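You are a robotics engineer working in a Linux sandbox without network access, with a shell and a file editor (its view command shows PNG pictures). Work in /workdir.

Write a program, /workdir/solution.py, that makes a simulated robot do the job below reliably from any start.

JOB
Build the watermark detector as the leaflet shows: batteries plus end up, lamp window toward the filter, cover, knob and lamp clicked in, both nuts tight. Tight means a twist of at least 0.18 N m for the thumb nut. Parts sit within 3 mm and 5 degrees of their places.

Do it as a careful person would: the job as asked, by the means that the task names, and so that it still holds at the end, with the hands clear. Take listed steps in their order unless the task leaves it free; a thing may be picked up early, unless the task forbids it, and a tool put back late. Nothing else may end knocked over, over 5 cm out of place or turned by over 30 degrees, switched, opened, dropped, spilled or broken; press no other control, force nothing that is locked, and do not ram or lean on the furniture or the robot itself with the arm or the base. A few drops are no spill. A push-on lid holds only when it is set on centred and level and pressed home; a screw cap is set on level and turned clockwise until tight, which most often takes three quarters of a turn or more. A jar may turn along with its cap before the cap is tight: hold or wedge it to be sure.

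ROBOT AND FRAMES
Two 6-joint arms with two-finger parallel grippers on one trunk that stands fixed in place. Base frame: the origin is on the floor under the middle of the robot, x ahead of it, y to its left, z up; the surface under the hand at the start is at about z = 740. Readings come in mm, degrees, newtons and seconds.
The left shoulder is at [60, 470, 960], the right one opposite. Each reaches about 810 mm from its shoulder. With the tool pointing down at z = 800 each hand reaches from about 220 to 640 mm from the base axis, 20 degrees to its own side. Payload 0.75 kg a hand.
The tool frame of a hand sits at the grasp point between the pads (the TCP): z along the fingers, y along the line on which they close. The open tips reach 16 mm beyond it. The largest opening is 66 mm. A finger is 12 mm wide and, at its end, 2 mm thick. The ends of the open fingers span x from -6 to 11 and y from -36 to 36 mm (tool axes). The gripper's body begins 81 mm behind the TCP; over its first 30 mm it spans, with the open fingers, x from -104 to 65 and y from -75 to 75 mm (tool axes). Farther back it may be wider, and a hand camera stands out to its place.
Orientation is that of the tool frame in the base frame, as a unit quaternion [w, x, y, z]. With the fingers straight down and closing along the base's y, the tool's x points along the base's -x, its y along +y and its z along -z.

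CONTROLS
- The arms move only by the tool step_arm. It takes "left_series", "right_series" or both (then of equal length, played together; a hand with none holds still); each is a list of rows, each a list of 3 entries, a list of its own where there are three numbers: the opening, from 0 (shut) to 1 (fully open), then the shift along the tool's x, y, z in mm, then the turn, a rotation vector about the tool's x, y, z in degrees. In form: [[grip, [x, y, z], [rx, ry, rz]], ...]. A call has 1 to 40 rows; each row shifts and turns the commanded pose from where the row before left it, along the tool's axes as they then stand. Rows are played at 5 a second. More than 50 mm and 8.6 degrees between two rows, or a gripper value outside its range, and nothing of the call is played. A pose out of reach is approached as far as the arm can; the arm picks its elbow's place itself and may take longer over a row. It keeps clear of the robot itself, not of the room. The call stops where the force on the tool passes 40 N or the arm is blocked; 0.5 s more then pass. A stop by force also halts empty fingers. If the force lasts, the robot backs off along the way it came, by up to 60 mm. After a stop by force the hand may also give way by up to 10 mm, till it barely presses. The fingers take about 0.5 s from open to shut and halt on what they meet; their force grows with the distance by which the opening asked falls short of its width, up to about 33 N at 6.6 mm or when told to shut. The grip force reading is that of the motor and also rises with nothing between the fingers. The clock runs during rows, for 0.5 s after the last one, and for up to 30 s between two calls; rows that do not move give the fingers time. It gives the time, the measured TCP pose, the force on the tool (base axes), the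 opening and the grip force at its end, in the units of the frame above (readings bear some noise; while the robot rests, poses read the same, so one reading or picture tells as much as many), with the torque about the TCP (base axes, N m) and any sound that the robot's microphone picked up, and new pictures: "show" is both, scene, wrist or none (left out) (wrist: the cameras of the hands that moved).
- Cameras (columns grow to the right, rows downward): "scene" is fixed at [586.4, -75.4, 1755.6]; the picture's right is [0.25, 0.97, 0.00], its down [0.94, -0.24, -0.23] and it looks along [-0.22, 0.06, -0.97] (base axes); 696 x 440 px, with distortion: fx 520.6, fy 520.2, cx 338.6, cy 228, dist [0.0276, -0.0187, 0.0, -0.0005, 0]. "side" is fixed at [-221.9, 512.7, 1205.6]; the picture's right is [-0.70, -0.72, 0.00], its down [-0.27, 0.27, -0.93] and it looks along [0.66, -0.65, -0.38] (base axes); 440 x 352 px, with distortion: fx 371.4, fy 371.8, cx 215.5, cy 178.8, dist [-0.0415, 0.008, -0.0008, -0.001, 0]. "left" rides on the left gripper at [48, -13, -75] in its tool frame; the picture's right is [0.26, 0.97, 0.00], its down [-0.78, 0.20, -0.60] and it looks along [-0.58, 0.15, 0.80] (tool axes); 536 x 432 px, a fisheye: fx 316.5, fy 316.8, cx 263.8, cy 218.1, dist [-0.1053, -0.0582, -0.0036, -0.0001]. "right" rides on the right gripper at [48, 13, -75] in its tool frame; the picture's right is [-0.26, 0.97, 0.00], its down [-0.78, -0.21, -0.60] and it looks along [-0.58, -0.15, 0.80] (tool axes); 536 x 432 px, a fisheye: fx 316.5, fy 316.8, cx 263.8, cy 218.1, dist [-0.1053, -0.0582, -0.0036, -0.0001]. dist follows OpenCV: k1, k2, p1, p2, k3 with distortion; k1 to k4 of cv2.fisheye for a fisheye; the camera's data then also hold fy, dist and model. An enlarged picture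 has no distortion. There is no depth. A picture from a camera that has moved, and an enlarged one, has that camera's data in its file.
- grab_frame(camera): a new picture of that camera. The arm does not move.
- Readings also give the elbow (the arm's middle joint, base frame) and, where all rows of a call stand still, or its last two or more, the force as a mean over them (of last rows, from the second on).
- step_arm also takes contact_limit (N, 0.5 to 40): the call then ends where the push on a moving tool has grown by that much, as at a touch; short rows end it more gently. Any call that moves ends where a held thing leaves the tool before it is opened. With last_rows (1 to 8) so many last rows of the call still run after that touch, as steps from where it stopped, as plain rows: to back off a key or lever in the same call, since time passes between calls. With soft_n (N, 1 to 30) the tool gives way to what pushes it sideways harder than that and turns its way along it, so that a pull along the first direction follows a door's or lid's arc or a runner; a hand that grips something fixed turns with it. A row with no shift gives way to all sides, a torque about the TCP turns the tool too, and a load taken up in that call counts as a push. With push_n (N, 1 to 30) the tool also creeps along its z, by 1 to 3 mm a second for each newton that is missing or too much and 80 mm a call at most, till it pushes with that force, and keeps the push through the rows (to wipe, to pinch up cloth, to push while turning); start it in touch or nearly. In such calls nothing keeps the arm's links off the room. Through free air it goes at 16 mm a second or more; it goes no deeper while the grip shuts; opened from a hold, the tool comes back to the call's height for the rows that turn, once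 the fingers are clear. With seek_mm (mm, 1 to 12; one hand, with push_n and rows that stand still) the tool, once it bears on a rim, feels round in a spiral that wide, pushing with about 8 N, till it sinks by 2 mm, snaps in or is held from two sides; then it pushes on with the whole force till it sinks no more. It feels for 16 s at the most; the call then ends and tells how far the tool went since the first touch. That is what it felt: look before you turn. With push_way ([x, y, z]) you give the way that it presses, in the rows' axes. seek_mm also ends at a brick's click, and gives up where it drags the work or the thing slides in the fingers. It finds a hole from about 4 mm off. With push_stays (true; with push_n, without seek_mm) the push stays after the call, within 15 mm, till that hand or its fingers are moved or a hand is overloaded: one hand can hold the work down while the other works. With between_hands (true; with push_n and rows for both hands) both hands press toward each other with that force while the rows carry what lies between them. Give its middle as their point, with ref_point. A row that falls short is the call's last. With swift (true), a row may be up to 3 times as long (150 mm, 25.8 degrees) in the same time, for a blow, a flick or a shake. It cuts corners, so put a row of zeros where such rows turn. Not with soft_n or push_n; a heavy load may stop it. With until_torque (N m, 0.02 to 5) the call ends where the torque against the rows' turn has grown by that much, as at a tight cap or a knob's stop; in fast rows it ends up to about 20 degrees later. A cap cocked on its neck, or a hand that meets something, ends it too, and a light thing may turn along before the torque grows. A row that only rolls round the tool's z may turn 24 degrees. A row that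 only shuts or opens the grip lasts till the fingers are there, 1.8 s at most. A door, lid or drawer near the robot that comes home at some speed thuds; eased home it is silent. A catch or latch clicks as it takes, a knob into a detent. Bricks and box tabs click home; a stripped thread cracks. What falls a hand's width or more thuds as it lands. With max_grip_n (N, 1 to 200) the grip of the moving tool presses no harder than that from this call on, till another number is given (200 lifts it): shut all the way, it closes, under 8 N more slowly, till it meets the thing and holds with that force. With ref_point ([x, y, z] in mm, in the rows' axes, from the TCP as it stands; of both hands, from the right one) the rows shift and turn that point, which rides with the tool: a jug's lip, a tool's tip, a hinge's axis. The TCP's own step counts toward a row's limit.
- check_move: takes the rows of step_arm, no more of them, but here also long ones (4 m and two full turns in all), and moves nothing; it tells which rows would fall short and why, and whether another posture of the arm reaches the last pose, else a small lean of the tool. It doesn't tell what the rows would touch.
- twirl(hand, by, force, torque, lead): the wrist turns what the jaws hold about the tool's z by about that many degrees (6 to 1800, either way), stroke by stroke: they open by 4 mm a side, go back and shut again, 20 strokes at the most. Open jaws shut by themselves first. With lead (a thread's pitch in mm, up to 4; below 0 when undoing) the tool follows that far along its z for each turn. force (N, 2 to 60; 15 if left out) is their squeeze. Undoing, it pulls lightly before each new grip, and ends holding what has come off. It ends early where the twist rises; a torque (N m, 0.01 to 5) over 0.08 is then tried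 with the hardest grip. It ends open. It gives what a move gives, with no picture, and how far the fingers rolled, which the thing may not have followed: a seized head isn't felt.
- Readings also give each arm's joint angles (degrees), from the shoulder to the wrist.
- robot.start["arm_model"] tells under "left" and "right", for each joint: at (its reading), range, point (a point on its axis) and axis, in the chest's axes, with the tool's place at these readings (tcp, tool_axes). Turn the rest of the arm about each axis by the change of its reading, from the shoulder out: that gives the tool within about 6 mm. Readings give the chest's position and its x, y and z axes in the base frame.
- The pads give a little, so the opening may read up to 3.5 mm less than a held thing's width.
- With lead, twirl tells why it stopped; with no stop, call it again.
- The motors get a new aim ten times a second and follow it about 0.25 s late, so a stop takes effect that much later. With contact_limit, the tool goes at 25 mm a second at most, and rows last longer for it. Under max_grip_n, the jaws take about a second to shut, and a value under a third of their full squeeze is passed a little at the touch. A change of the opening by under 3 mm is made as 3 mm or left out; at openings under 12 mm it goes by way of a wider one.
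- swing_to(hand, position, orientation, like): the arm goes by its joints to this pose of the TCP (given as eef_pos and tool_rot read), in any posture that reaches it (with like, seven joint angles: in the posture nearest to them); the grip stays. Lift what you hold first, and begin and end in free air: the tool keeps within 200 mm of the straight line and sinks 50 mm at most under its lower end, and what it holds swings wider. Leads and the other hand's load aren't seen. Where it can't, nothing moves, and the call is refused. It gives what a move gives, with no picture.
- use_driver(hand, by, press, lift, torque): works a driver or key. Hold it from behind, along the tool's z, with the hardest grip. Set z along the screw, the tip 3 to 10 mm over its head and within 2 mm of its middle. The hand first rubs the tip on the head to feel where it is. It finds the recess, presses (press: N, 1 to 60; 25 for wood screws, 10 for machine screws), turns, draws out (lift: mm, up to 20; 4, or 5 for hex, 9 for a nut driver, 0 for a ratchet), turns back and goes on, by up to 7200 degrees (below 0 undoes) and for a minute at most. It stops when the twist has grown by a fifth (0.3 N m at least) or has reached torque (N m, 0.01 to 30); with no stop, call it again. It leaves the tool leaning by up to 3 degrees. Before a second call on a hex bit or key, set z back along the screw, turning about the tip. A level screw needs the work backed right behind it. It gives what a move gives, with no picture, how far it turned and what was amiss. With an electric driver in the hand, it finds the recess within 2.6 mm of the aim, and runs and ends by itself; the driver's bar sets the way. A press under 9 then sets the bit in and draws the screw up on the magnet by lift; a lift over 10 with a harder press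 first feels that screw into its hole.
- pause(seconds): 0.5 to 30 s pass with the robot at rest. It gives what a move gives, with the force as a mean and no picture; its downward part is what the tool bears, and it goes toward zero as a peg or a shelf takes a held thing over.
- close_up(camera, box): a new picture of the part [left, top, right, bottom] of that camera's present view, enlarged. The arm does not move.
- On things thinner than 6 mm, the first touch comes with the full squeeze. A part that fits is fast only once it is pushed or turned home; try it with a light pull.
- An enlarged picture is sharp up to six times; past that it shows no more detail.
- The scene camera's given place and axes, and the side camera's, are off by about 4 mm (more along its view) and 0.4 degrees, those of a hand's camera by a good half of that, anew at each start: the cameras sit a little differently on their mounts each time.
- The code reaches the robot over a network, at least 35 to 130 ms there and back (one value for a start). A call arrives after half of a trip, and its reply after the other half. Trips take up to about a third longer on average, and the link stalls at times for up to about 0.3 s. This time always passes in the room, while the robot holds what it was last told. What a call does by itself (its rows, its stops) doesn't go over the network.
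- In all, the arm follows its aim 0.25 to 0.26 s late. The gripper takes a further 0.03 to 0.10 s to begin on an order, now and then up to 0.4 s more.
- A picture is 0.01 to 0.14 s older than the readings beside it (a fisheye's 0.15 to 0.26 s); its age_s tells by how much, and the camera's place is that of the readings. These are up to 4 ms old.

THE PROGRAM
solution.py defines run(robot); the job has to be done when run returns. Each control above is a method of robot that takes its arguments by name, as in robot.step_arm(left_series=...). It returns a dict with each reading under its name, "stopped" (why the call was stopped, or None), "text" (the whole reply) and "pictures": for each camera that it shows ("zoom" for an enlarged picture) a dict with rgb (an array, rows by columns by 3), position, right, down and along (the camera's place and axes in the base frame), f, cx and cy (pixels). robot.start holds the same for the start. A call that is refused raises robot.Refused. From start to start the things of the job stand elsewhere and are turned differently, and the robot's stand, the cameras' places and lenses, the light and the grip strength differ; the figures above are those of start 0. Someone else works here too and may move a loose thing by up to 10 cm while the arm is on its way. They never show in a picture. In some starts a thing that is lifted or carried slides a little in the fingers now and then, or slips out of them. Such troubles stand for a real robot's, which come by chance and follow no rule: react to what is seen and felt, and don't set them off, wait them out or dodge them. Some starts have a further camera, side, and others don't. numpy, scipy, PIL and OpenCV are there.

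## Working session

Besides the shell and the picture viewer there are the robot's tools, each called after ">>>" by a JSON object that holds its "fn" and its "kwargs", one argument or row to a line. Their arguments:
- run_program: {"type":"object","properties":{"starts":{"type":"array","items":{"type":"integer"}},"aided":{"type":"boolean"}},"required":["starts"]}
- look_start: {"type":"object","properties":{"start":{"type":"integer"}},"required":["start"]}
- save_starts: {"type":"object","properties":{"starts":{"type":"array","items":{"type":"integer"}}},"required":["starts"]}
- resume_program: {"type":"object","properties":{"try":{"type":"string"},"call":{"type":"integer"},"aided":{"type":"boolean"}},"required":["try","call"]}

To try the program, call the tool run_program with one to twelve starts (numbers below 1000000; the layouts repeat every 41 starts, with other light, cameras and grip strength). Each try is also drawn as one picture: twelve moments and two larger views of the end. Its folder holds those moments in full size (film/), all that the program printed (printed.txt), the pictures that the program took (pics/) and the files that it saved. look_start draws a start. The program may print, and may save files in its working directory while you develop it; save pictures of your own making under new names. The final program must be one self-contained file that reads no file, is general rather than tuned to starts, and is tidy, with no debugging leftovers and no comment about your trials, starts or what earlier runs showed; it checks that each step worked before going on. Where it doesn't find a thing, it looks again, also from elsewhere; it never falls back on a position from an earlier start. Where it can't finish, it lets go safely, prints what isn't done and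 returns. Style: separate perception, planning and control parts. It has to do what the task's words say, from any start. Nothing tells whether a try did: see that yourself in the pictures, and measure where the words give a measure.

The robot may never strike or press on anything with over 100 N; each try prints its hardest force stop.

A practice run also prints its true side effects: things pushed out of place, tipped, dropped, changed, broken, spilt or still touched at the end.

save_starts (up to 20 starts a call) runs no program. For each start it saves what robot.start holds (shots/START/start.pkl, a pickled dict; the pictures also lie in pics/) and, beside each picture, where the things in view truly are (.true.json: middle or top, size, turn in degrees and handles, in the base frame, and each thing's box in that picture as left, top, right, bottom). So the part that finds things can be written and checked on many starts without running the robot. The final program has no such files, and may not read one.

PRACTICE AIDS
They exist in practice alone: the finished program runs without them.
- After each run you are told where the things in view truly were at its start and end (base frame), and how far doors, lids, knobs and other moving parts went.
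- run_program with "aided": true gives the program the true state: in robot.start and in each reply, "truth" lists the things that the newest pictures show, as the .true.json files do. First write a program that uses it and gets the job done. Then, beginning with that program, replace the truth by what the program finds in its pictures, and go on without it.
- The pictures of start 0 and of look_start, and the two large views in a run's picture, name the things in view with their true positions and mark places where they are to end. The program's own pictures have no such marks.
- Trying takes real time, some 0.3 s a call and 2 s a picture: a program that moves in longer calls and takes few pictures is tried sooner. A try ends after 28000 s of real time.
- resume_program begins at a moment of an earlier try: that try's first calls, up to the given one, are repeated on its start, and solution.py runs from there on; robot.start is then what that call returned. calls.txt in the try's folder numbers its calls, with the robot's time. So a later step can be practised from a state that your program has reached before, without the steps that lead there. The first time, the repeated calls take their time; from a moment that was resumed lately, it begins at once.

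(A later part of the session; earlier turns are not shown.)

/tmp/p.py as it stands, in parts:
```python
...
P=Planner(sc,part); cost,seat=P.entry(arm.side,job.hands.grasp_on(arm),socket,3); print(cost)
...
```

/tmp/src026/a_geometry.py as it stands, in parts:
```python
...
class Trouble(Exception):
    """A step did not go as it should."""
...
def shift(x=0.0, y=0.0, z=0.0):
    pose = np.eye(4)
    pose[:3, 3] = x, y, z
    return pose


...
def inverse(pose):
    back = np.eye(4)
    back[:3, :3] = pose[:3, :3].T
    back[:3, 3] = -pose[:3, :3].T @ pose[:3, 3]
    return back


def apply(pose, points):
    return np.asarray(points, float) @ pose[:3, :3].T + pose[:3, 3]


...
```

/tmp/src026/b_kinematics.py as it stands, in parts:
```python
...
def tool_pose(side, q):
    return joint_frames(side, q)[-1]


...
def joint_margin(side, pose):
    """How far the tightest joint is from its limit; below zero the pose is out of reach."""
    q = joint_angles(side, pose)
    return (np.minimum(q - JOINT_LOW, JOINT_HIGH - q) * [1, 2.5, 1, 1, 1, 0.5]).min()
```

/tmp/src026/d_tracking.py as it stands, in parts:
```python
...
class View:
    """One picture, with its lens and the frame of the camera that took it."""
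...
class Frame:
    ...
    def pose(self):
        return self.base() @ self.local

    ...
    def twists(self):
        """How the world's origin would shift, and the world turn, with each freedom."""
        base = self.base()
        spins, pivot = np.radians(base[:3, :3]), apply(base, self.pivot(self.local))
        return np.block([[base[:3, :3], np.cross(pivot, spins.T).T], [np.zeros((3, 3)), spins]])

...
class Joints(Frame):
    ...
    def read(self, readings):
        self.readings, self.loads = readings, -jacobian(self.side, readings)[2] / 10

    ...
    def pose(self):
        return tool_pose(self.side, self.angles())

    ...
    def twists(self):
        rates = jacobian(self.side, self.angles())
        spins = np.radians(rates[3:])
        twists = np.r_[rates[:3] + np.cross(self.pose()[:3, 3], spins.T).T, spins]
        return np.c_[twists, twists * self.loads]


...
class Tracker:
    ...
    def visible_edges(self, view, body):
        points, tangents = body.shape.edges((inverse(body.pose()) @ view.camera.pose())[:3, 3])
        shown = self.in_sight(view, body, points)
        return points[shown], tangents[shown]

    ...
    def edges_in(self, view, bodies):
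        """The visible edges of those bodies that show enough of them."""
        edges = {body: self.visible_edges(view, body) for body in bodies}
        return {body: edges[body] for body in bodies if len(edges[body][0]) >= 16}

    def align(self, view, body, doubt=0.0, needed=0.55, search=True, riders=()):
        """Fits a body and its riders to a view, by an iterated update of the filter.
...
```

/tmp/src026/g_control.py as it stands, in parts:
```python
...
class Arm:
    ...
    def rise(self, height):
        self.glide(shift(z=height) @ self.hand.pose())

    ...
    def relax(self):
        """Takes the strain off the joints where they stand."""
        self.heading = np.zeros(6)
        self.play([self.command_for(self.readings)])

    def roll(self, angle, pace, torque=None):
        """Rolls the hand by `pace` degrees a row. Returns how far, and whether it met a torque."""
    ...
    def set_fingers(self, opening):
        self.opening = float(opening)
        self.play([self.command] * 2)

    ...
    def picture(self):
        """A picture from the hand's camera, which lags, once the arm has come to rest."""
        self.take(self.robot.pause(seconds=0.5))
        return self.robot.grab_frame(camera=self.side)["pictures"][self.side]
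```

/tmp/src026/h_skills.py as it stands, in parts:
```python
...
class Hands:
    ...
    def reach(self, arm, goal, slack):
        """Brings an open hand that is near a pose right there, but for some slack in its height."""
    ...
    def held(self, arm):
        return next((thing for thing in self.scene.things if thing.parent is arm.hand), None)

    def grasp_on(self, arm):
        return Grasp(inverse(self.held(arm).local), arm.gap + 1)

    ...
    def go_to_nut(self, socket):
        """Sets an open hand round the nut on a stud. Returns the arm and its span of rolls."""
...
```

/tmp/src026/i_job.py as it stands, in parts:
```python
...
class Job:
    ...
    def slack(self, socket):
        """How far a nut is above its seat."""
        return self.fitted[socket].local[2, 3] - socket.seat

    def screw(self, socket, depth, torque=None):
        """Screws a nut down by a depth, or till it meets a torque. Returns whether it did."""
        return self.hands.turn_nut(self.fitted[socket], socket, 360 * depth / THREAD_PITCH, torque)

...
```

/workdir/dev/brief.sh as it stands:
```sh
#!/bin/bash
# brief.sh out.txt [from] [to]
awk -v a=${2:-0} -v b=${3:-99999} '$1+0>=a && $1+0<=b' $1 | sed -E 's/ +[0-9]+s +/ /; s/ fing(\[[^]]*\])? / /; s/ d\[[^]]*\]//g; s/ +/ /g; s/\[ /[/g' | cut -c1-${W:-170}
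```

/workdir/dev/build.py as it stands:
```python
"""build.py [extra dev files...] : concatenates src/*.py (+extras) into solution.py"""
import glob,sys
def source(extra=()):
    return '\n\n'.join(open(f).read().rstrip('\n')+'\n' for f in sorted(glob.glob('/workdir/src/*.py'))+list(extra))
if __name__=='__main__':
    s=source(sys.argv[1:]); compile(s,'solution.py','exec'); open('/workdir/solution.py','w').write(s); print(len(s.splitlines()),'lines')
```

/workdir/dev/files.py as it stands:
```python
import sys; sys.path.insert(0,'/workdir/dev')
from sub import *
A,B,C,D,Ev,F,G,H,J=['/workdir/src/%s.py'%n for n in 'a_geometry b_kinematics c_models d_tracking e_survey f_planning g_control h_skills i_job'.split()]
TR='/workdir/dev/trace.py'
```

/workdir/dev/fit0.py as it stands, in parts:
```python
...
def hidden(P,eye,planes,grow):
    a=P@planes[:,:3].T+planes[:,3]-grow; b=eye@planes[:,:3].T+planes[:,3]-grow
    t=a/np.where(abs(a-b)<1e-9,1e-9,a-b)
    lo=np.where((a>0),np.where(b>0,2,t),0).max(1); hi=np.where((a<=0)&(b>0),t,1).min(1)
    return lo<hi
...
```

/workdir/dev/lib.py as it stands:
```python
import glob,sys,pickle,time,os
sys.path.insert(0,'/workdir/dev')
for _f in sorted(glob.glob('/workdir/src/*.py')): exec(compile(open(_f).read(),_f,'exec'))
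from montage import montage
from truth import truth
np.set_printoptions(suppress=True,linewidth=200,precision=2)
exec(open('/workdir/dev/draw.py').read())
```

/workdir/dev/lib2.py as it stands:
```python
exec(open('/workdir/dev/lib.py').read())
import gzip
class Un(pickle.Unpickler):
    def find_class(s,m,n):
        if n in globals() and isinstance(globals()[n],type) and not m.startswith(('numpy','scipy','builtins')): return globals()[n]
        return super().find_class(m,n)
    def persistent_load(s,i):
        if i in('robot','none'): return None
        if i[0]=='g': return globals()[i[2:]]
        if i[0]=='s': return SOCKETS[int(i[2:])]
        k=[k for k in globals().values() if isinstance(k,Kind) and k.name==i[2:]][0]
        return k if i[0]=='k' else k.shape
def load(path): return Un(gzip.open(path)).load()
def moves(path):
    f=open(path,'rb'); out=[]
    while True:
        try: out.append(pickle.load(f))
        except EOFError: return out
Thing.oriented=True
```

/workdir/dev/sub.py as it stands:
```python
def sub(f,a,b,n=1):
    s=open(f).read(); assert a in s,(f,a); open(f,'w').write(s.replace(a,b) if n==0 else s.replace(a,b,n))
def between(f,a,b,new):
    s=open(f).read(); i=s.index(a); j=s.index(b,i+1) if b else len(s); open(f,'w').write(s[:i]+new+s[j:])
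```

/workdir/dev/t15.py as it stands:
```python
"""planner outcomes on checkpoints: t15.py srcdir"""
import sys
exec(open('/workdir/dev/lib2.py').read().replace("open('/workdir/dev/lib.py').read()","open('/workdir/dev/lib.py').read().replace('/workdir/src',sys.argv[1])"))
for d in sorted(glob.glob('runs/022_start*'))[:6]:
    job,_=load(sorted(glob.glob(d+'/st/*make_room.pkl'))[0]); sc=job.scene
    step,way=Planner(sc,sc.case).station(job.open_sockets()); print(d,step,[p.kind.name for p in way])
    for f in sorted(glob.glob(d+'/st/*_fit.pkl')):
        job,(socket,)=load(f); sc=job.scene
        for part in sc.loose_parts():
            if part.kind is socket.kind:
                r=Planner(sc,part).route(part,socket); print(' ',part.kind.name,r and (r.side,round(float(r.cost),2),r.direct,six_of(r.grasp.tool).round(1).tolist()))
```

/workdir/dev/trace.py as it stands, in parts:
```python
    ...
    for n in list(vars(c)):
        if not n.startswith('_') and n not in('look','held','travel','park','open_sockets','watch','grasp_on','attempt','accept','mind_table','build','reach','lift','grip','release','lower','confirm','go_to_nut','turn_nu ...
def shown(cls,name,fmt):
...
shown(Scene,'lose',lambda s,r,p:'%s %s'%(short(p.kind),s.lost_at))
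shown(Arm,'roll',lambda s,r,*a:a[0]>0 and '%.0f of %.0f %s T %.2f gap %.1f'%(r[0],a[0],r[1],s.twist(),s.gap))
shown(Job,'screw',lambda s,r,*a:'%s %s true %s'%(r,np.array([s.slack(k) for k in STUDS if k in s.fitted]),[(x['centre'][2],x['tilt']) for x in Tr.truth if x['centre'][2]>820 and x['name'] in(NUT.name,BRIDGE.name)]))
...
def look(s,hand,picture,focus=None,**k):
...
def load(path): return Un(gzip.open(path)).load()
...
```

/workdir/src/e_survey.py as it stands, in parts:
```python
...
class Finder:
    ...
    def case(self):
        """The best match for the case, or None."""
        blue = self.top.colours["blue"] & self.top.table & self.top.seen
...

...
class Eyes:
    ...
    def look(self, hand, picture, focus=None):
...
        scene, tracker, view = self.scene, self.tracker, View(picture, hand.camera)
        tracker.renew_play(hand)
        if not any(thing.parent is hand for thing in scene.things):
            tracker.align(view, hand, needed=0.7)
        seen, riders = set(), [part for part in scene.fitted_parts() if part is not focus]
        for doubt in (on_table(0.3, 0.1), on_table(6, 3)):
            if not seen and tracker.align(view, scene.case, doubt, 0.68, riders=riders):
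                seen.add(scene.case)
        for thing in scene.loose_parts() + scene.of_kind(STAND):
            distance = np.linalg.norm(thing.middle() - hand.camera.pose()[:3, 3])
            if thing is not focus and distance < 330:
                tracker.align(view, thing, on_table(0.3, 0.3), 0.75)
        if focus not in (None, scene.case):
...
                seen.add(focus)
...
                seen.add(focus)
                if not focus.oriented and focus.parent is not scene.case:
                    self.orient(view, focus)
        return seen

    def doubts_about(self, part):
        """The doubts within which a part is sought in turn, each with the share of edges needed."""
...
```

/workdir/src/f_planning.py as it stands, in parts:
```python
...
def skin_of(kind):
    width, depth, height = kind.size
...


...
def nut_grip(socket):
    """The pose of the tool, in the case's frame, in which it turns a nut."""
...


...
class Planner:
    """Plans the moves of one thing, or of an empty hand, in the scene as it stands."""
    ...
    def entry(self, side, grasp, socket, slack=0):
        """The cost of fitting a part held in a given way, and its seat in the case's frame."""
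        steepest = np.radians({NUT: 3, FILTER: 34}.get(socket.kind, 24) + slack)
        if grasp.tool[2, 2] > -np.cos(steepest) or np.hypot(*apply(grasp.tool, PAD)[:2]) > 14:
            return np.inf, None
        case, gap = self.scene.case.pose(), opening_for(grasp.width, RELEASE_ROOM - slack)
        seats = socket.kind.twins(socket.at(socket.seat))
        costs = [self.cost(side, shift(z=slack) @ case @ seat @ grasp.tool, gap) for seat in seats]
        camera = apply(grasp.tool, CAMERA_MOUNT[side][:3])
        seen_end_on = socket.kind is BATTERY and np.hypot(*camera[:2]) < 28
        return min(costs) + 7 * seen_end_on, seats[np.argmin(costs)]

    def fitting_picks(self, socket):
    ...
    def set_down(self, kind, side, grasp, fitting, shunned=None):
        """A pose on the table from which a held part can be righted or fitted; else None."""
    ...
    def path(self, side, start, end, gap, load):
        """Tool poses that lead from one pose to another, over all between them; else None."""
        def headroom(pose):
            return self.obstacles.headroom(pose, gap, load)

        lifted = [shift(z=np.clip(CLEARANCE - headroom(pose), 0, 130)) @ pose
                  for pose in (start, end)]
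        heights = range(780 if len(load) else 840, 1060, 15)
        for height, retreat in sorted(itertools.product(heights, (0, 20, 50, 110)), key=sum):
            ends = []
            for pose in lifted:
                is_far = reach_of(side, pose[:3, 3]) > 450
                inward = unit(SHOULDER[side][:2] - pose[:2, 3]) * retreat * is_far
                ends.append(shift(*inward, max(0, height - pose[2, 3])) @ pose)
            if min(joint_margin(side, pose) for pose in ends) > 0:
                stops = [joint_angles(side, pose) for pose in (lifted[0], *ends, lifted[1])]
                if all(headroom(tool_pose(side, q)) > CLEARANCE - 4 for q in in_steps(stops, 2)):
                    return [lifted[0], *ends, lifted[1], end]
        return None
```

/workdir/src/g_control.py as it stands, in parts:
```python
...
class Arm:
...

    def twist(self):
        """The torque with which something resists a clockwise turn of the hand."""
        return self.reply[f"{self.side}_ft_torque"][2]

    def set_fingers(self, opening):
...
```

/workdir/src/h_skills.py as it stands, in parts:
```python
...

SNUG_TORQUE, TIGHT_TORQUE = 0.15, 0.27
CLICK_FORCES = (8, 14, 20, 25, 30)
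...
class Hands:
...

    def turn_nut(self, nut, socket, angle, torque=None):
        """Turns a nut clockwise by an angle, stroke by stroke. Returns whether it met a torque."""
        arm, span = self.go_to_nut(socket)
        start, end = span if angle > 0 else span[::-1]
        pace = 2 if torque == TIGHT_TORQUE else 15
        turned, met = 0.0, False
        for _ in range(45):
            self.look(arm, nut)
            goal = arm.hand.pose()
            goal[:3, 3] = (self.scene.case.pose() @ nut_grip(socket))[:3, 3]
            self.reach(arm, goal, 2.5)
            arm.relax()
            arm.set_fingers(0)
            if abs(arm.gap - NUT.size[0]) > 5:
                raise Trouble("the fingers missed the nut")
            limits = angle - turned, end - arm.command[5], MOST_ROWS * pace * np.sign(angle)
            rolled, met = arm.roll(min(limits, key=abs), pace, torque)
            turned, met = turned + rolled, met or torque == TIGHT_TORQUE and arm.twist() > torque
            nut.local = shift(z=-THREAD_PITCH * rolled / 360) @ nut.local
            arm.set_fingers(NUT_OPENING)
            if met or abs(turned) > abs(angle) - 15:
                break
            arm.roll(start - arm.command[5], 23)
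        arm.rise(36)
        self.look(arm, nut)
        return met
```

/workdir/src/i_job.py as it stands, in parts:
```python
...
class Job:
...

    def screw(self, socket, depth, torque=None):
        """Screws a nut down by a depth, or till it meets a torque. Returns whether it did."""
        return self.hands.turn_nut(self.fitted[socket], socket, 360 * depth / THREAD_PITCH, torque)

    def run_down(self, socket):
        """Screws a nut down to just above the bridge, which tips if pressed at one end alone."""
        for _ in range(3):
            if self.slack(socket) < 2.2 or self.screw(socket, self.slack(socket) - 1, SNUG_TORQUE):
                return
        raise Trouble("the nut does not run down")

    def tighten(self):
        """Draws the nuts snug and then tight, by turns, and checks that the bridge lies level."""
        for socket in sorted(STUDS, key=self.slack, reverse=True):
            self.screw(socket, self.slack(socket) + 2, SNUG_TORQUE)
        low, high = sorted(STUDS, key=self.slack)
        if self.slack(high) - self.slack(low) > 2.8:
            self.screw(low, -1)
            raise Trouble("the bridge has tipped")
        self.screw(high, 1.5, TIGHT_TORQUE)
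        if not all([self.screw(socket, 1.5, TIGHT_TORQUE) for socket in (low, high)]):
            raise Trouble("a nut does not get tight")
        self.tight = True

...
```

```bash
cd /workdir && python3 - <<'EOF'
exec(open('/workdir/dev/files.py').read())
sub(F,"itertools.product(heights, (0, 50, 110))","itertools.product(heights, (0, 20, 50, 110))")
sub(Ev,'''            if any(tracker.align(view, focus, *terms) for terms in self.doubts_about(focus)):
                seen.add(focus)
''','''            if focus.parent is hand and not tracker.edges_in(view, [focus]):
                seen.add(focus)
            elif any(tracker.align(view, focus, *terms) for terms in self.doubts_about(focus)):
                seen.add(focus)
''')
sub(Ev,'''"""Corrects everything in a hand's picture. Returns the things that it shows."""''','''"""Corrects all in a hand's picture. Returns what it shows; a held part may be hidden."""''')
EOF
cat >> /tmp/p.py <<'EOF'
r=P.path(arm.side,arm.hand.pose(),end,arm.gap,ld); print(r and [p[:3,3] for p in r])
job,(arm,)=load('runs/026_start25/st/0374_free_hand.pkl'); sc=job.scene; part=job.hands.held(arm); P=Planner(sc,part)
goal=P.set_down(part.kind,arm.side,job.hands.grasp_on(arm),[])
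r=P.path(arm.side,arm.hand.pose(),shift(z=20)@goal@inverse(part.local),arm.gap,apply(part.local,skin_of(part.kind))); print(r and [p[:3,3] for p in r])
for f in ('runs/026_start25/st/look0370.pkl','runs/026_start31/st/look0245.pkl'):
    sc,hand,focus,p,T=load(f); print(len(sc.tracker.visible_edges(View(p,hand.camera),focus)[0]))
EOF
python3 /tmp/p.py | tail -4; W=210 dev/brief.sh runs/026_start24/out.txt 215 300 | grep -v '^ *[0-9]* \(dip\|rub\)' | head -40
```

```text
None
[array([414.84,  80.22, 839.74]), array([404.  ,  63.41, 930.  ]), array([298.02, -69.27, 930.  ]), array([308.23, -52.07, 781.83]), array([308.23, -52.07, 780.83])]
11
4
 215 look r case[0.97] seen2 knob[0.83] incase[-65.9 -37.5 44.4] lean0.5 yaw-75.0 TRUE[-66.7 -36.8] z42.0 t5
 219 look r case[0.99] seen2 knob[0.83] incase[-66.7 -37.7 44.5] lean1.2 yaw-74.7 TRUE[-67.7 -36.8] z42.0 t4
 223 look r case[0.99] seen2 knob[0.86] incase[-67.2 -37.8 66.2] lean0.3 yaw-74.9 TRUE[-67.7 -36.8] z64.0 t5
 226 look r case[0.97] seen2 knob[0.89] incase[-64.9 -39.2 49.8] lean0.3 yaw-75.0 TRUE[-65.7 -38.9] z47.0 t5
 234 trim [1.73 2.59 0.03] -> [0.58 -0.15 -0.69] n 8 h 5.5
 237 look r case[0.97] seen2 knob[0.89] incase[-66. -37.4 44.6] lean0.8 yaw-74.2 TRUE[-66.7 -36.8] z42.0 t6
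 241 look r case[0.99] seen2 knob[0.83] incase[-66. -37.4 44.6] lean0.4 yaw-75.3 TRUE[-66.7 -36.8] z42.0 t5
 245 look r case[0.98] seen2 knob[0.89] incase[-66.1 -37.5 44.6] lean0.4 yaw-75.0 TRUE[-66.7 -36.8] z42.0 t5
 249 look r case[0.98] seen2 knob[0.86] incase[-66.2 -37.5 44.6] lean0.8 yaw-74.8 TRUE[-66.7 -36.8] z42.0 t5
 253 look r case[0.97] seen2 knob[0.86] incase[-68.5 -37.3 66.1] lean0.3 yaw-75.2 TRUE[-69.7 -36.8] z63.0 t5
 256 look r case[1.0] seen2 knob[0.86] incase[-65.1 -37.6 48.7] lean0.2 yaw-75.0 TRUE[-65.7 -36.9] z46.0 t5
 257 trim [-0. 2.14 0.02] -> [-0.1 -0.19 -0.12] n 1 h 5.1
 260 look r case[0.98] seen2 knob[0.0, 0.0, 0.81] incase[-67.6 -37.8 44.8] lean0.9 yaw-74.9 TRUE[-68.7 -36.8] z42.0 t5
 264 look r case[0.98] seen2 knob[0.84] incase[-67.4 -37.9 44.9] lean0.9 yaw-75.0 TRUE[-67.7 -36.8] z42.0 t5
 268 look r case[0.98] seen2 knob[0.0, 0.0, 0.81] incase[-67.2 -37.9 44.9] lean0.6 yaw-74.8 TRUE[-67.7 -36.8] z42.0 t5
 272 look r case[0.98] seen2 knob[0.0, 0.0, 0.82] incase[-65.6 -38.3 44.8] lean0.3 yaw-74.6 TRUE[-66.7 -36.8] z42.0 t5
 276 look r case[0.97] seen2 knob[0.0, 0.0, 0.79] incase[-66.8 -36.5 66.4] lean1.1 yaw-74.8 TRUE[-67.6 -35.8] z64.0 t3
 279 look r case[1.0] seen2 knob[0.84] incase[-65.9 -38.4 50. ] lean0.7 yaw-74.9 TRUE[-66.7 -36.8] z47.0 t4
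 283 trim [0.92 1.67 -0.1 ] -> [-0.19 -0.04 -0.39] n 4 h 4.2
 286 look r case[0.98] seen2 knob[0.0, 0.0, 0.82] incase[-67.4 -37.8 44.8] lean0.1 yaw-74.1 TRUE[-68.7 -36.8] z42.0 t5
 290 look r case[0.98] seen2 knob[0.0, 0.0, 0.79] incase[-67.5 -37.7 44.9] lean0.1 yaw-74.8 TRUE[-68.7 -36.8] z42.0 t5
 294 look r case[0.97] seen2 knob[0.0, 0.0, 0.82] incase[-67. -37.9 44.8] lean0.5 yaw-75.1 TRUE[-67.7 -36.8] z42.0 t4
 298 look r case[0.97] seen2 knob[0.82] incase[-66.8 -38. 44.7] lean0.6 yaw-75.0 TRUE[-67.7 -36.8] z42.0 t4
 300 TROUBLE the dimmer knob does not go in
 300 FREE_HAND right
```

```bash
cd /workdir && python3 - <<'EOF'
exec(open('/workdir/dev/files.py').read())
sub(F,'''        camera = apply(grasp.tool, CAMERA_MOUNT[side][:3])
        seen_end_on = socket.kind is BATTERY and np.hypot(*camera[:2]) < 28
        return min(costs) + 7 * seen_end_on, seats[np.argmin(costs)]
''','''        seat, camera = seats[np.argmin(costs)], apply(grasp.tool, CAMERA_MOUNT[side][:3])
        seen_end_on = socket.kind is BATTERY and np.hypot(*camera[:2]) < 28
        over_studs = shift(z=CASE.size[2] + 2 * CLEARANCE - socket.seat) @ case @ seat @ grasp.tool
        return min(costs) + 7 * seen_end_on + 4 * (joint_margin(side, over_studs) < 0), seat
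''')
sub(G,'''    def twist(self):
        """The torque with which something resists a clockwise turn of the hand."""
        return self.reply[f"{self.side}_ft_torque"][2]
''','''    def feel_twist(self):
        """Rolls the hand on a little, and returns the torque that then resists it."""
        self.roll(10, 2.5)
        return -tool_pose(self.side, self.readings)[:3, 2] @ self.reply[f"{self.side}_ft_torque"]
''')
s=open(H).read(); i=s.index('    def turn_nut(')
open(H,'w').write(s[:i]+'''    def grip_nut(self, arm, nut, socket):
        self.look(arm, nut)
        goal = arm.hand.pose()
        goal[:3, 3] = (self.scene.case.pose() @ nut_grip(socket))[:3, 3]
        self.reach(arm, goal, 2.5)
        arm.relax()
        arm.set_fingers(0)
        if abs(arm.gap - NUT.size[0]) > 5:
            raise Trouble("the fingers missed the nut")

    def turn_nut(self, nut, socket, angle):
        """Turns a nut clockwise by an angle, or till it is snug. Returns whether it is."""
        arm, span = self.go_to_nut(socket)
        (start, end), torque = (span, SNUG_TORQUE) if angle > 0 else (span[::-1], None)
        turned, snug = 0.0, False
        for _ in range(45):
            self.grip_nut(arm, nut, socket)
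            rolled, snug = arm.roll(min(angle - turned, end - arm.command[5], key=abs), 15, torque)
            turned += rolled
            nut.local = shift(z=-THREAD_PITCH * rolled / 360) @ nut.local
            arm.set_fingers(NUT_OPENING)
            if snug or abs(turned) > abs(angle) - 15:
                break
            arm.roll(start - arm.command[5], 23)
        arm.rise(36)
        self.look(arm, nut)
        return snug

    def draw_tight(self, nut, socket):
        """Turns a snug nut on till it is tight. Returns its twist, less the wrist's friction."""
        arm, (start, end) = self.go_to_nut(socket)
        for _ in range(4):
            twist, friction = 0.0, arm.feel_twist()
            self.grip_nut(arm, nut, socket)
            while twist < TIGHT_TORQUE and arm.command[5] < min(end, start + 150):
                twist = arm.feel_twist() - friction
            arm.set_fingers(NUT_OPENING)
            if twist >= TIGHT_TORQUE:
                break
            arm.roll(start - arm.command[5], 23)
        arm.rise(36)
        return twist
''')
sub(H,"SNUG_TORQUE, TIGHT_TORQUE = 0.15, 0.27","SNUG_TORQUE, LEAST_TORQUE, TIGHT_TORQUE = 0.15, 0.21, 0.26")
sub(J,'''    def screw(self, socket, depth, torque=None):
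        """Screws a nut down by a depth, or till it meets a torque. Returns whether it did."""
        return self.hands.turn_nut(self.fitted[socket], socket, 360 * depth / THREAD_PITCH, torque)
''','''    def screw(self, socket, depth):
        """Screws a nut down by a depth, or till it is snug. Returns whether it is."""
        return self.hands.turn_nut(self.fitted[socket], socket, 360 * depth / THREAD_PITCH)
''')
sub(J,"self.slack(socket) - 1, SNUG_TORQUE)","self.slack(socket) - 1)")
sub(J,"self.slack(socket) + 2, SNUG_TORQUE)","self.slack(socket) + 2)")
sub(J,'''        self.screw(high, 1.5, TIGHT_TORQUE)
        if not all([self.screw(socket, 1.5, TIGHT_TORQUE) for socket in (low, high)]):
            raise Trouble("a nut does not get tight")
''','''        _, *twists = [self.hands.draw_tight(self.fitted[stud], stud) for stud in (high, low, high)]
        if min(twists) < LEAST_TORQUE:
            raise Trouble("a nut does not get tight")
        print(f"the nuts take twists of {twists[0]:.2f} and {twists[1]:.2f} N m")
''')
sub(TR,"s.twist(),s.gap))","s.reply[s.side+'_ft_torque'][2],s.gap))\nshown(Arm,'feel_twist',lambda s,r:'%.2f F %s'%(r,s.force))\nshown(Hands,'draw_tight',lambda s,r,*a:'%.2f'%r)")
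sub(TR,"'seek','routes')","'seek','routes','grip_nut')")
EOF
python3 dev/lint.py; timeout 500 python3 dev/t15.py /workdir/src > /tmp/o3.txt 2>&1; diff /tmp/o2.txt /tmp/o3.txt; python3 dev/build.py dev/trace.py
```

```text
unused ['run']
attrs only stored set()
undefined x top
undefined z top
undefined socket top
undefined self top
other attrs {'close_up', 'pairwise', 'as_rotvec', 'as_quat', 'cache', 'start', 'freedoms', 'standard_normal', 'swing_to', 'product', 'from_matrix', 'pause', 'cached_property', '_replace', 'as_matrix', 'step_arm', 'grab_frame', 'Refused', 'from_quat', 'equations', 'default_rng'}
blank runs 0 trailing 0 long 0
2816 lines
```

>>> {"fn": "run_program", "kwargs": {
  "starts": [36,38,39,86,91,52,53,97,64,119],
  "aided": true
}}

```text
start 36: the program ran to its end; ended at 1255 s after 885 calls; force stops 0; side effects: none; picture: runs/027_start36/film.png
truly, at the start (base frame, mm): detector case middle [510.0, 20.0, 792.0], turned 6.0 degrees; anvil plate middle [301.0, -163.0, 746.0], turned -52.0 degrees; stamp carrier middle [502.0, -188.0, 745.0], turned -101.0 degrees; acrylic block middle [387.0, -135.0, 754.0], turned -48.0 degrees; pressure bridge middle [589.0, -306.0, 744.0], turned -137.0 degrees; battery middle [544.0, -93.0, 765.0], turned 63.0 degrees; battery middle [373.0, -14.0, 765.0], turned -20.0 degrees; orange filter middle [657.0, 182.0, 775.0], turned -104.0 degrees; thumb nut middle [268.0, 3.0, 747.0], turned -76.0 degrees; thumb nut middle [263.0, -79.0, 747.0], turned -71.0 degrees; battery cover middle [336.0, 245.0, 760.0], turned 180.0 degrees; plug-in lamp middle [577.0, 225.0, 766.0], turned -131.0 degrees; dimmer knob middle [461.0, 170.0, 748.0], turned -148.0 degrees; title plate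 middle [400.0, 415.0, 754.0], turned -90.0 degrees; cover rack middle [445.0, 415.0, 745.0], turned -90.0 degrees; album cover middle [485.0, 415.0, 753.0], turned -90.0 degrees
truly, at the end (base frame, mm): detector case middle [390.0, 77.0, 792.0], turned 4.0 degrees; anvil plate middle [414.0, 64.0, 778.0], turned -176.0 degrees; stamp carrier middle [414.0, 65.0, 789.0], turned 4.0 degrees; acrylic block middle [414.0, 64.0, 808.0], turned 4.0 degrees; pressure bridge middle [413.0, 65.0, 826.0], turned 4.0 degrees; battery middle [325.0, 79.0, 783.0], turned 94.0 degrees; battery middle [323.0, 109.0, 783.0], turned -17.0 degrees; orange filter middle [411.0, 98.0, 789.0], turned -176.0 degrees; thumb nut middle [371.0, 62.0, 838.0], turned -132.0 degrees; thumb nut middle [455.0, 68.0, 838.0], turned -68.0 degrees; battery cover middle [323.0, 94.0, 792.0], turned -176.0 degrees; plug-in lamp middle [409.0, 121.0, 784.0], turned 4.0 degrees; dimmer knob middle [327.0, 35.0, 780.0], turned -128.0 degrees; title plate middle [400.0, 415.0, 754.0], turned -90.0 degrees
trouble: stopped in row 6 (left hand): the held thing left the tool; the commanded pose is now the measured one
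the nuts take twists of 0.36 and 0.29 N m
the detector is built

start 38: the program ran to its end; ended at 1434 s after 1027 calls; force stops 0; side effects: none; picture: runs/027_start38/film.png
truly, at the start (base frame, mm): detector case middle [513.0, -62.0, 792.0], turned 164.0 degrees; anvil plate middle [333.0, -95.0, 746.0], turned 36.0 degrees; stamp carrier middle [535.0, -339.0, 745.0], turned -48.0 degrees; acrylic block middle [470.0, 79.0, 754.0], turned 171.0 degrees; pressure bridge middle [421.0, -272.0, 744.0], turned 138.0 degrees; battery middle [411.0, 205.0, 765.0], turned 104.0 degrees; battery middle [497.0, 255.0, 765.0], turned 160.0 degrees; orange filter middle [594.0, 215.0, 775.0], turned -58.0 degrees; thumb nut middle [538.0, -209.0, 747.0], turned -86.0 degrees; thumb nut middle [337.0, -312.0, 747.0], turned -87.0 degrees; battery cover middle [371.0, 93.0, 760.0], turned 71.0 degrees; plug-in lamp middle [625.0, -282.0, 766.0], turned -169.0 degrees; dimmer knob middle [535.0, 163.0, 748.0], turned 22.0 degrees; title plate middle [450.0, 365.0, 754.0], turned -90.0 degrees; filter stand middle [594.0, 215.0, 748.0], turned -58.0 degrees; cover rack middle [495.0, 365.0, 745.0], turned -90.0 degrees
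truly, at the end (base frame, mm): detector case middle [402.0, -114.0, 792.0], turned 164.0 degrees; anvil plate middle [385.0, -94.0, 778.0], turned -16.0 degrees; stamp carrier middle [386.0, -94.0, 789.0], turned -16.0 degrees; acrylic block middle [385.0, -95.0, 808.0], turned -16.0 degrees; pressure bridge middle [384.0, -95.0, 826.0], turned 164.0 degrees; battery middle [465.0, -138.0, 783.0], turned 65.0 degrees; battery middle [455.0, -167.0, 783.0], turned 117.0 degrees; orange filter middle [376.0, -127.0, 789.0], turned -16.0 degrees; thumb nut middle [344.0, -83.0, 838.0], turned -133.0 degrees; thumb nut middle [425.0, -106.0, 838.0], turned -61.0 degrees; battery cover middle [460.0, -153.0, 792.0], turned -16.0 degrees; plug-in lamp middle [369.0, -149.0, 784.0], turned 164.0 degrees; dimmer knob middle [476.0, -96.0, 780.0], turned -31.0 degrees
trouble: the fingers bear on something
trouble: stopped in row 1 (right hand): the arm was blocked; the commanded pose is now the measured one
the nuts take twists of 0.39 and 0.28 N m
the detector is built

start 39: the program ran to its end; ended at 1528 s after 1037 calls; force stops 0; side effects: none; picture: runs/027_start39/film.png
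truly, at the start (base frame, mm): detector case middle [443.0, -11.0, 792.0], turned 92.0 degrees; anvil plate middle [570.0, 0.0, 746.0], turned 100.0 degrees; stamp carrier middle [397.0, -167.0, 745.0], turned -144.0 degrees; acrylic block middle [292.0, -69.0, 754.0], turned 108.0 degrees; pressure bridge middle [367.0, -355.0, 744.0], turned 143.0 degrees; battery middle [362.0, 158.0, 765.0], turned -59.0 degrees; battery middle [550.0, 118.0, 765.0], turned 93.0 degrees; orange filter middle [593.0, 213.0, 775.0], turned -116.0 degrees; thumb nut middle [330.0, -3.0, 747.0], turned 23.0 degrees; thumb nut middle [545.0, -175.0, 747.0], turned -127.0 degrees; battery cover middle [403.0, 225.0, 760.0], turned -70.0 degrees; plug-in lamp middle [322.0, 80.0, 766.0], turned -139.0 degrees; dimmer knob middle [603.0, 64.0, 748.0], turned 60.0 degrees; title plate middle [400.0, 365.0, 754.0], turned -90.0 degrees; cover rack middle [445.0, 365.0, 745.0], turned -90.0 degrees; detector leaflet middle [746.0, -161.0, 873.0], turned -94.0 degrees
truly, at the end (base frame, mm): detector case middle [416.0, -128.0, 792.0], turned 89.0 degrees; anvil plate middle [429.0, -107.0, 778.0], turned 89.0 degrees; stamp carrier middle [431.0, -105.0, 789.0], turned -91.0 degrees; acrylic block middle [431.0, -105.0, 808.0], turned 89.0 degrees; pressure bridge middle [430.0, -106.0, 826.0], turned -91.0 degrees; battery middle [380.0, -193.0, 783.0], turned -90.0 degrees; battery middle [410.0, -193.0, 783.0], turned 30.0 degrees; orange filter middle [396.0, -105.0, 789.0], turned -91.0 degrees; thumb nut middle [431.0, -64.0, 838.0], turned -90.0 degrees; thumb nut middle [430.0, -148.0, 838.0], turned -129.0 degrees; battery cover middle [394.0, -193.0, 792.0], turned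 89.0 degrees; plug-in lamp middle [374.0, -105.0, 784.0], turned 90.0 degrees; dimmer knob middle [453.0, -194.0, 780.0], turned -11.0 degrees; title plate middle [400.0, 365.0, 754.0], turned -90.0 degrees
trouble: stopped in row 6 (right hand): the held thing left the tool; the commanded pose is now the measured one
trouble: stopped in row 7 (right hand): the held thing left the tool; the commanded pose is now the measured one
the nuts take twists of 0.29 and 0.30 N m
the detector is built

start 86: the program ran to its end; ended at 1379 s after 961 calls; force stops 0; side effects: none; picture: runs/027_start86/film.png
truly, at the start (base frame, mm): detector case middle [449.0, -77.0, 792.0], turned -89.0 degrees; anvil plate middle [433.0, -355.0, 746.0], turned -81.0 degrees; stamp carrier middle [521.0, -284.0, 745.0], turned 30.0 degrees; acrylic block middle [293.0, -177.0, 754.0], turned -105.0 degrees; pressure bridge middle [300.0, -297.0, 744.0], turned -55.0 degrees; battery middle [350.0, 7.0, 765.0], turned 103.0 degrees; battery middle [618.0, 143.0, 765.0], turned -122.0 degrees; orange filter middle [464.0, 139.0, 775.0], turned -121.0 degrees; thumb nut middle [266.0, 112.0, 747.0], turned -68.0 degrees; thumb nut middle [448.0, 249.0, 747.0], turned -76.0 degrees; battery cover middle [590.0, -40.0, 760.0], turned 163.0 degrees; plug-in lamp middle [297.0, 57.0, 766.0], turned 83.0 degrees; dimmer knob middle [430.0, 69.0, 748.0], turned 113.0 degrees; filter stand middle [464.0, 139.0, 748.0], turned -121.0 degrees; title plate middle [400.0, 365.0, 754.0], turned -90.0 degrees; cover rack middle [445.0, 365.0, 745.0], turned -90.0 degrees
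truly, at the end (base frame, mm): detector case middle [421.0, -154.0, 792.0], turned -85.0 degrees; anvil plate middle [409.0, -176.0, 778.0], turned -86.0 degrees; stamp carrier middle [409.0, -176.0, 789.0], turned 94.0 degrees; acrylic block middle [409.0, -176.0, 808.0], turned -86.0 degrees; pressure bridge middle [408.0, -177.0, 826.0], turned -86.0 degrees; battery middle [452.0, -85.0, 783.0], turned 95.0 degrees; battery middle [422.0, -88.0, 783.0], turned 148.0 degrees; orange filter middle [443.0, -173.0, 789.0], turned 95.0 degrees; thumb nut middle [405.0, -135.0, 838.0], turned -174.0 degrees; thumb nut middle [412.0, -218.0, 838.0], turned -148.0 degrees; battery cover middle [437.0, -86.0, 792.0], turned -86.0 degrees; plug-in lamp middle [465.0, -172.0, 784.0], turned -85.0 degrees; dimmer knob middle [378.0, -91.0, 780.0], turned 104.0 degrees; title plate middle [400.0, 365.0, 754.0], turned -90.0 degrees
trouble: the dimmer knob is not where it was
trouble: stopped in row 6 (right hand): the held thing left the tool; the commanded pose is now the measured one
the nuts take twists of 0.44 and 0.37 N m
the detector is built

start 91: the program ran to its end; ended at 1281 s after 895 calls; force stops 0; side effects: none; picture: runs/027_start91/film.png
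truly, at the start (base frame, mm): detector case middle [573.0, -163.0, 792.0], turned -74.0 degrees; anvil plate middle [506.0, -381.0, 746.0], turned -108.0 degrees; stamp carrier middle [411.0, -411.0, 745.0], turned -117.0 degrees; acrylic block middle [406.0, -129.0, 754.0], turned 11.0 degrees; pressure bridge middle [667.0, -431.0, 744.0], turned 64.0 degrees; battery middle [312.0, 23.0, 765.0], turned 38.0 degrees; battery middle [303.0, -64.0, 765.0], turned 105.0 degrees; orange filter middle [597.0, 34.0, 775.0], turned -93.0 degrees; thumb nut middle [379.0, 100.0, 747.0], turned -23.0 degrees; thumb nut middle [412.0, -37.0, 747.0], turned -52.0 degrees; battery cover middle [377.0, -272.0, 760.0], turned 100.0 degrees; plug-in lamp middle [519.0, 12.0, 766.0], turned 7.0 degrees; dimmer knob middle [514.0, 103.0, 748.0], turned 42.0 degrees; title plate middle [450.0, 265.0, 754.0], turned -90.0 degrees; cover rack middle [495.0, 265.0, 745.0], turned -90.0 degrees; filter stand middle [597.0, 34.0, 748.0], turned -93.0 degrees
truly, at the end (base frame, mm): detector case middle [485.0, -225.0, 792.0], turned -73.0 degrees; anvil plate middle [479.0, -250.0, 778.0], turned -73.0 degrees; stamp carrier middle [478.0, -250.0, 789.0], turned -73.0 degrees; acrylic block middle [478.0, -251.0, 808.0], turned 106.0 degrees; pressure bridge middle [478.0, -250.0, 826.0], turned -73.0 degrees; battery middle [473.0, -161.0, 783.0], turned 6.0 degrees; battery middle [501.0, -151.0, 783.0], turned 78.0 degrees; orange filter middle [511.0, -240.0, 789.0], turned 107.0 degrees; thumb nut middle [490.0, -290.0, 838.0], turned -101.0 degrees; thumb nut middle [466.0, -210.0, 838.0], turned -132.0 degrees; battery cover middle [486.0, -156.0, 792.0], turned 106.0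 degrees; plug-in lamp middle [532.0, -234.0, 784.0], turned -74.0 degrees; dimmer knob middle [430.0, -173.0, 780.0], turned -7.0 degrees; title plate middle [450.0, 265.0, 754.0], turned -90.0 degrees; orange album leaf middle [393.0, 445.0, 753.0], turned -90.0 degrees
trouble: the dimmer knob is not where it was
the nuts take twists of 0.28 and 0.27 N m
the detector is built

start 52: the program ran to its end; ended at 1161 s after 838 calls; force stops 0; side effects: none; picture: runs/027_start52/film.png
truly, at the start (base frame, mm): detector case middle [406.0, 37.0, 792.0], turned -87.0 degrees; anvil plate middle [289.0, -127.0, 746.0], turned 96.0 degrees; stamp carrier middle [332.0, -199.0, 745.0], turned 175.0 degrees; acrylic block middle [280.0, 148.0, 754.0], turned -101.0 degrees; pressure bridge middle [473.0, -168.0, 744.0], turned -52.0 degrees; battery middle [288.0, 260.0, 765.0], turned 15.0 degrees; battery middle [523.0, 79.0, 765.0], turned 1.0 degrees; orange filter middle [517.0, 285.0, 775.0], turned -118.0 degrees; thumb nut middle [469.0, 181.0, 747.0], turned -56.0 degrees; thumb nut middle [312.0, -290.0, 747.0], turned -149.0 degrees; battery cover middle [534.0, -52.0, 760.0], turned 53.0 degrees; plug-in lamp middle [424.0, 261.0, 766.0], turned -22.0 degrees; dimmer knob middle [549.0, 152.0, 748.0], turned -177.0 degrees; filter stand middle [517.0, 285.0, 748.0], turned -118.0 degrees; title plate middle [350.0, 465.0, 754.0], turned -90.0 degrees; detector leaflet middle [711.0, -21.0, 873.0], turned -88.0 degrees
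truly, at the end (base frame, mm): detector case middle [366.0, 42.0, 792.0], turned -89.0 degrees; anvil plate middle [354.0, 20.0, 778.0], turned 91.0 degrees; stamp carrier middle [353.0, 20.0, 789.0], turned -89.0 degrees; acrylic block middle [353.0, 19.0, 808.0], turned -89.0 degrees; pressure bridge middle [353.0, 19.0, 826.0], turned 91.0 degrees; battery middle [401.0, 108.0, 783.0], turned 13.0 degrees; battery middle [371.0, 107.0, 783.0], turned 0.0 degrees; orange filter middle [387.0, 20.0, 789.0], turned -89.0 degrees; thumb nut middle [352.0, 61.0, 838.0], turned -56.0 degrees; thumb nut middle [354.0, -23.0, 838.0], turned 140.0 degrees; battery cover middle [386.0, 108.0, 792.0], turned 91.0 degrees; plug-in lamp middle [409.0, 21.0, 784.0], turned -88.0 degrees; dimmer knob middle [327.0, 107.0, 780.0], turned 166.0 degrees; title plate middle [350.0, 465.0, 754.0], turned -90.0 degrees
trouble: stopped in row 7 (right hand): the held thing left the tool; the commanded pose is now the measured one
the nuts take twists of 0.42 and 0.27 N m
the detector is built

start 53: the program ran to its end; ended at 1419 s after 954 calls; force stops 0; side effects: none; picture: runs/027_start53/film.png
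truly, at the start (base frame, mm): detector case middle [572.0, -129.0, 792.0], turned 174.0 degrees; anvil plate middle [495.0, -252.0, 746.0], turned 48.0 degrees; stamp carrier middle [393.0, -413.0, 745.0], turned -86.0 degrees; acrylic block middle [395.0, -245.0, 754.0], turned 115.0 degrees; pressure bridge middle [596.0, -435.0, 744.0], turned 82.0 degrees; battery middle [580.0, 113.0, 765.0], turned -64.0 degrees; battery middle [357.0, -38.0, 765.0], turned -153.0 degrees; orange filter middle [544.0, 29.0, 775.0], turned -65.0 degrees; thumb nut middle [483.0, -4.0, 747.0], turned 110.0 degrees; thumb nut middle [474.0, 90.0, 747.0], turned -176.0 degrees; battery cover middle [446.0, 227.0, 760.0], turned 115.0 degrees; plug-in lamp middle [408.0, -168.0, 766.0], turned 145.0 degrees; dimmer knob middle [590.0, 204.0, 748.0], turned 160.0 degrees; filter stand middle [544.0, 29.0, 748.0], turned -65.0 degrees; title plate middle [500.0, 315.0, 754.0], turned -90.0 degrees; cover rack middle [545.0, 315.0, 745.0], turned -90.0 degrees
truly, at the end (base frame, mm): detector case middle [452.0, -206.0, 792.0], turned 170.0 degrees; anvil plate middle [434.0, -188.0, 778.0], turned -9.0 degrees; stamp carrier middle [434.0, -188.0, 789.0], turned 170.0 degrees; acrylic block middle [433.0, -189.0, 808.0], turned -10.0 degrees; pressure bridge middle [434.0, -188.0, 826.0], turned -10.0 degrees; battery middle [516.0, -222.0, 783.0], turned -90.0 degrees; battery middle [512.0, -252.0, 783.0], turned 176.0 degrees; orange filter middle [428.0, -221.0, 789.0], turned -10.0 degrees; thumb nut middle [391.0, -181.0, 838.0], turned 98.0 degrees; thumb nut middle [474.0, -195.0, 838.0], turned 68.0 degrees; battery cover middle [514.0, -238.0, 792.0], turned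 -9.0 degrees; plug-in lamp middle [423.0, -244.0, 784.0], turned 170.0 degrees; dimmer knob middle [524.0, -179.0, 780.0], turned 146.0 degrees
the nuts take twists of 0.46 and 0.32 N m
the detector is built

start 97: the program ran to its end; ended at 1248 s after 884 calls; force stops 0; side effects: none; picture: runs/027_start97/film.png
truly, at the start (base frame, mm): detector case middle [521.0, 14.0, 792.0], turned -87.0 degrees; anvil plate middle [318.0, -108.0, 746.0], turned -97.0 degrees; stamp carrier middle [597.0, -351.0, 745.0], turned 87.0 degrees; acrylic block middle [597.0, -144.0, 754.0], turned -167.0 degrees; pressure bridge middle [400.0, -276.0, 744.0], turned 39.0 degrees; battery middle [400.0, 151.0, 765.0], turned -32.0 degrees; battery middle [484.0, 183.0, 765.0], turned -72.0 degrees; orange filter middle [712.0, 201.0, 775.0], turned -109.0 degrees; thumb nut middle [630.0, 85.0, 747.0], turned -126.0 degrees; thumb nut middle [311.0, -214.0, 747.0], turned 85.0 degrees; battery cover middle [391.0, 282.0, 760.0], turned 3.0 degrees; plug-in lamp middle [355.0, 73.0, 766.0], turned 174.0 degrees; dimmer knob middle [322.0, 27.0, 748.0], turned 88.0 degrees; title plate middle [450.0, 415.0, 754.0], turned -90.0 degrees; cover rack middle [495.0, 415.0, 745.0], turned -90.0 degrees; album cover middle [535.0, 415.0, 753.0], turned -90.0 degrees
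truly, at the end (base frame, mm): detector case middle [376.0, -28.0, 792.0], turned -86.0 degrees; anvil plate middle [364.0, -50.0, 778.0], turned -86.0 degrees; stamp carrier middle [365.0, -50.0, 789.0], turned 94.0 degrees; acrylic block middle [364.0, -50.0, 808.0], turned 94.0 degrees; pressure bridge middle [364.0, -51.0, 826.0], turned 94.0 degrees; battery middle [407.0, 40.0, 783.0], turned -46.0 degrees; battery middle [379.0, 38.0, 783.0], turned -74.0 degrees; orange filter middle [398.0, -49.0, 789.0], turned 94.0 degrees; thumb nut middle [361.0, -9.0, 838.0], turned -106.0 degrees; thumb nut middle [367.0, -93.0, 838.0], turned 14.0 degrees; battery cover middle [393.0, 39.0, 792.0], turned 94.0 degrees; plug-in lamp middle [419.0, -47.0, 784.0], turned -86.0 degrees; dimmer knob middle [334.0, 35.0, 780.0], turned 90.0 degrees
trouble: stopped in row 7 (left hand): the held thing left the tool; the commanded pose is now the measured one
the nuts take twists of 0.27 and 0.37 N m
the detector is built

start 64: the program ran to its end; ended at 1436 s after 922 calls; force stops 0; side effects: none; picture: runs/027_start64/film.png
truly, at the start (base frame, mm): detector case middle [417.0, 40.0, 792.0], turned 13.0 degrees; anvil plate middle [369.0, -209.0, 746.0], turned 120.0 degrees; stamp carrier middle [630.0, -72.0, 745.0], turned 158.0 degrees; acrylic block middle [542.0, -137.0, 754.0], turned 80.0 degrees; pressure bridge middle [633.0, -238.0, 744.0], turned -78.0 degrees; battery middle [391.0, 240.0, 765.0], turned -60.0 degrees; battery middle [429.0, 310.0, 765.0], turned -5.0 degrees; orange filter middle [458.0, 210.0, 775.0], turned -98.0 degrees; thumb nut middle [562.0, -217.0, 747.0], turned -109.0 degrees; thumb nut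 middle [574.0, 31.0, 747.0], turned 139.0 degrees; battery cover middle [587.0, 260.0, 760.0], turned 28.0 degrees; plug-in lamp middle [309.0, 217.0, 766.0], turned -114.0 degrees; dimmer knob middle [643.0, 386.0, 748.0], turned 122.0 degrees; filter stand middle [458.0, 210.0, 748.0], turned -98.0 degrees; title plate middle [450.0, 465.0, 754.0], turned -90.0 degrees; cover rack middle [495.0, 465.0, 745.0], turned -90.0 degrees
truly, at the end (base frame, mm): detector case middle [394.0, 74.0, 792.0], turned 14.0 degrees; anvil plate middle [418.0, 65.0, 778.0], turned -166.0 degrees; stamp carrier middle [419.0, 66.0, 789.0], turned -167.0 degrees; acrylic block middle [419.0, 65.0, 808.0], turned -166.0 degrees; pressure bridge middle [418.0, 66.0, 826.0], turned -167.0 degrees; battery middle [321.0, 93.0, 783.0], turned -74.0 degrees; battery middle [328.0, 65.0, 783.0], turned -33.0 degrees; orange filter middle [411.0, 98.0, 789.0], turned -167.0 degrees; thumb nut middle [460.0, 75.0, 838.0], turned -27.0 degrees; thumb nut middle [378.0, 56.0, 838.0], turned 95.0 degrees; battery cover middle [325.0, 79.0, 792.0], turned 14.0 degrees; plug-in lamp middle [406.0, 120.0, 784.0], turned 13.0 degrees; dimmer knob middle [339.0, 22.0, 780.0], turned 58.0 degrees
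the nuts take twists of 0.27 and 0.27 N m
the detector is built

start 119: the program ran to its end; ended at 1294 s after 885 calls; force stops 1, the hardest at 42 N; side effects: none; picture: runs/027_start119/film.png
truly, at the start (base frame, mm): detector case middle [491.0, -181.0, 792.0], turned -95.0 degrees; anvil plate middle [397.0, -498.0, 746.0], turned -173.0 degrees; stamp carrier middle [417.0, -338.0, 745.0], turned 31.0 degrees; acrylic block middle [330.0, -43.0, 754.0], turned 125.0 degrees; pressure bridge middle [529.0, -427.0, 744.0], turned 43.0 degrees; battery middle [319.0, -194.0, 765.0], turned -39.0 degrees; battery middle [321.0, 141.0, 765.0], turned -54.0 degrees; orange filter middle [520.0, 129.0, 775.0], turned -106.0 degrees; thumb nut middle [603.0, -54.0, 747.0], turned -32.0 degrees; thumb nut middle [498.0, 20.0, 747.0], turned 173.0 degrees; battery cover middle [425.0, -37.0, 760.0], turned -111.0 degrees; plug-in lamp middle [695.0, 104.0, 766.0], turned -107.0 degrees; dimmer knob middle [372.0, 24.0, 748.0], turned -9.0 degrees; title plate middle [450.0, 265.0, 754.0], turned -90.0 degrees; filter stand middle [520.0, 129.0, 748.0], turned -106.0 degrees; cover rack middle [495.0, 265.0, 745.0], turned -90.0 degrees
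truly, at the end (base frame, mm): detector case middle [448.0, -192.0, 792.0], turned -94.0 degrees; anvil plate middle [433.0, -212.0, 778.0], turned -95.0 degrees; stamp carrier middle [433.0, -212.0, 789.0], turned 85.0 degrees; acrylic block middle [433.0, -212.0, 808.0], turned 85.0 degrees; pressure bridge middle [433.0, -212.0, 826.0], turned 86.0 degrees; battery middle [489.0, -129.0, 783.0], turned -45.0 degrees; battery middle [459.0, -126.0, 783.0], turned -122.0 degrees; orange filter middle [467.0, -215.0, 789.0], turned 85.0 degrees; thumb nut middle [436.0, -171.0, 838.0], turned -44.0 degrees; thumb nut middle [429.0, -254.0, 838.0], turned 161.0 degrees; battery cover middle [475.0, -128.0, 792.0], turned -94.0 degrees; plug-in lamp middle [489.0, -217.0, 784.0], turned -95.0 degrees; dimmer knob middle [416.0, -123.0, 780.0], turned 49.0 degrees; title plate middle [450.0, 265.0, 754.0], turned -90.0 degrees
trouble: stopped in row 4 (right hand): the force on the tool passed its limit at 42 N (the readings are from after the stop); the commanded pose is now the measured one
the nuts take twists of 0.27 and 0.39 N m
the detector is built
```

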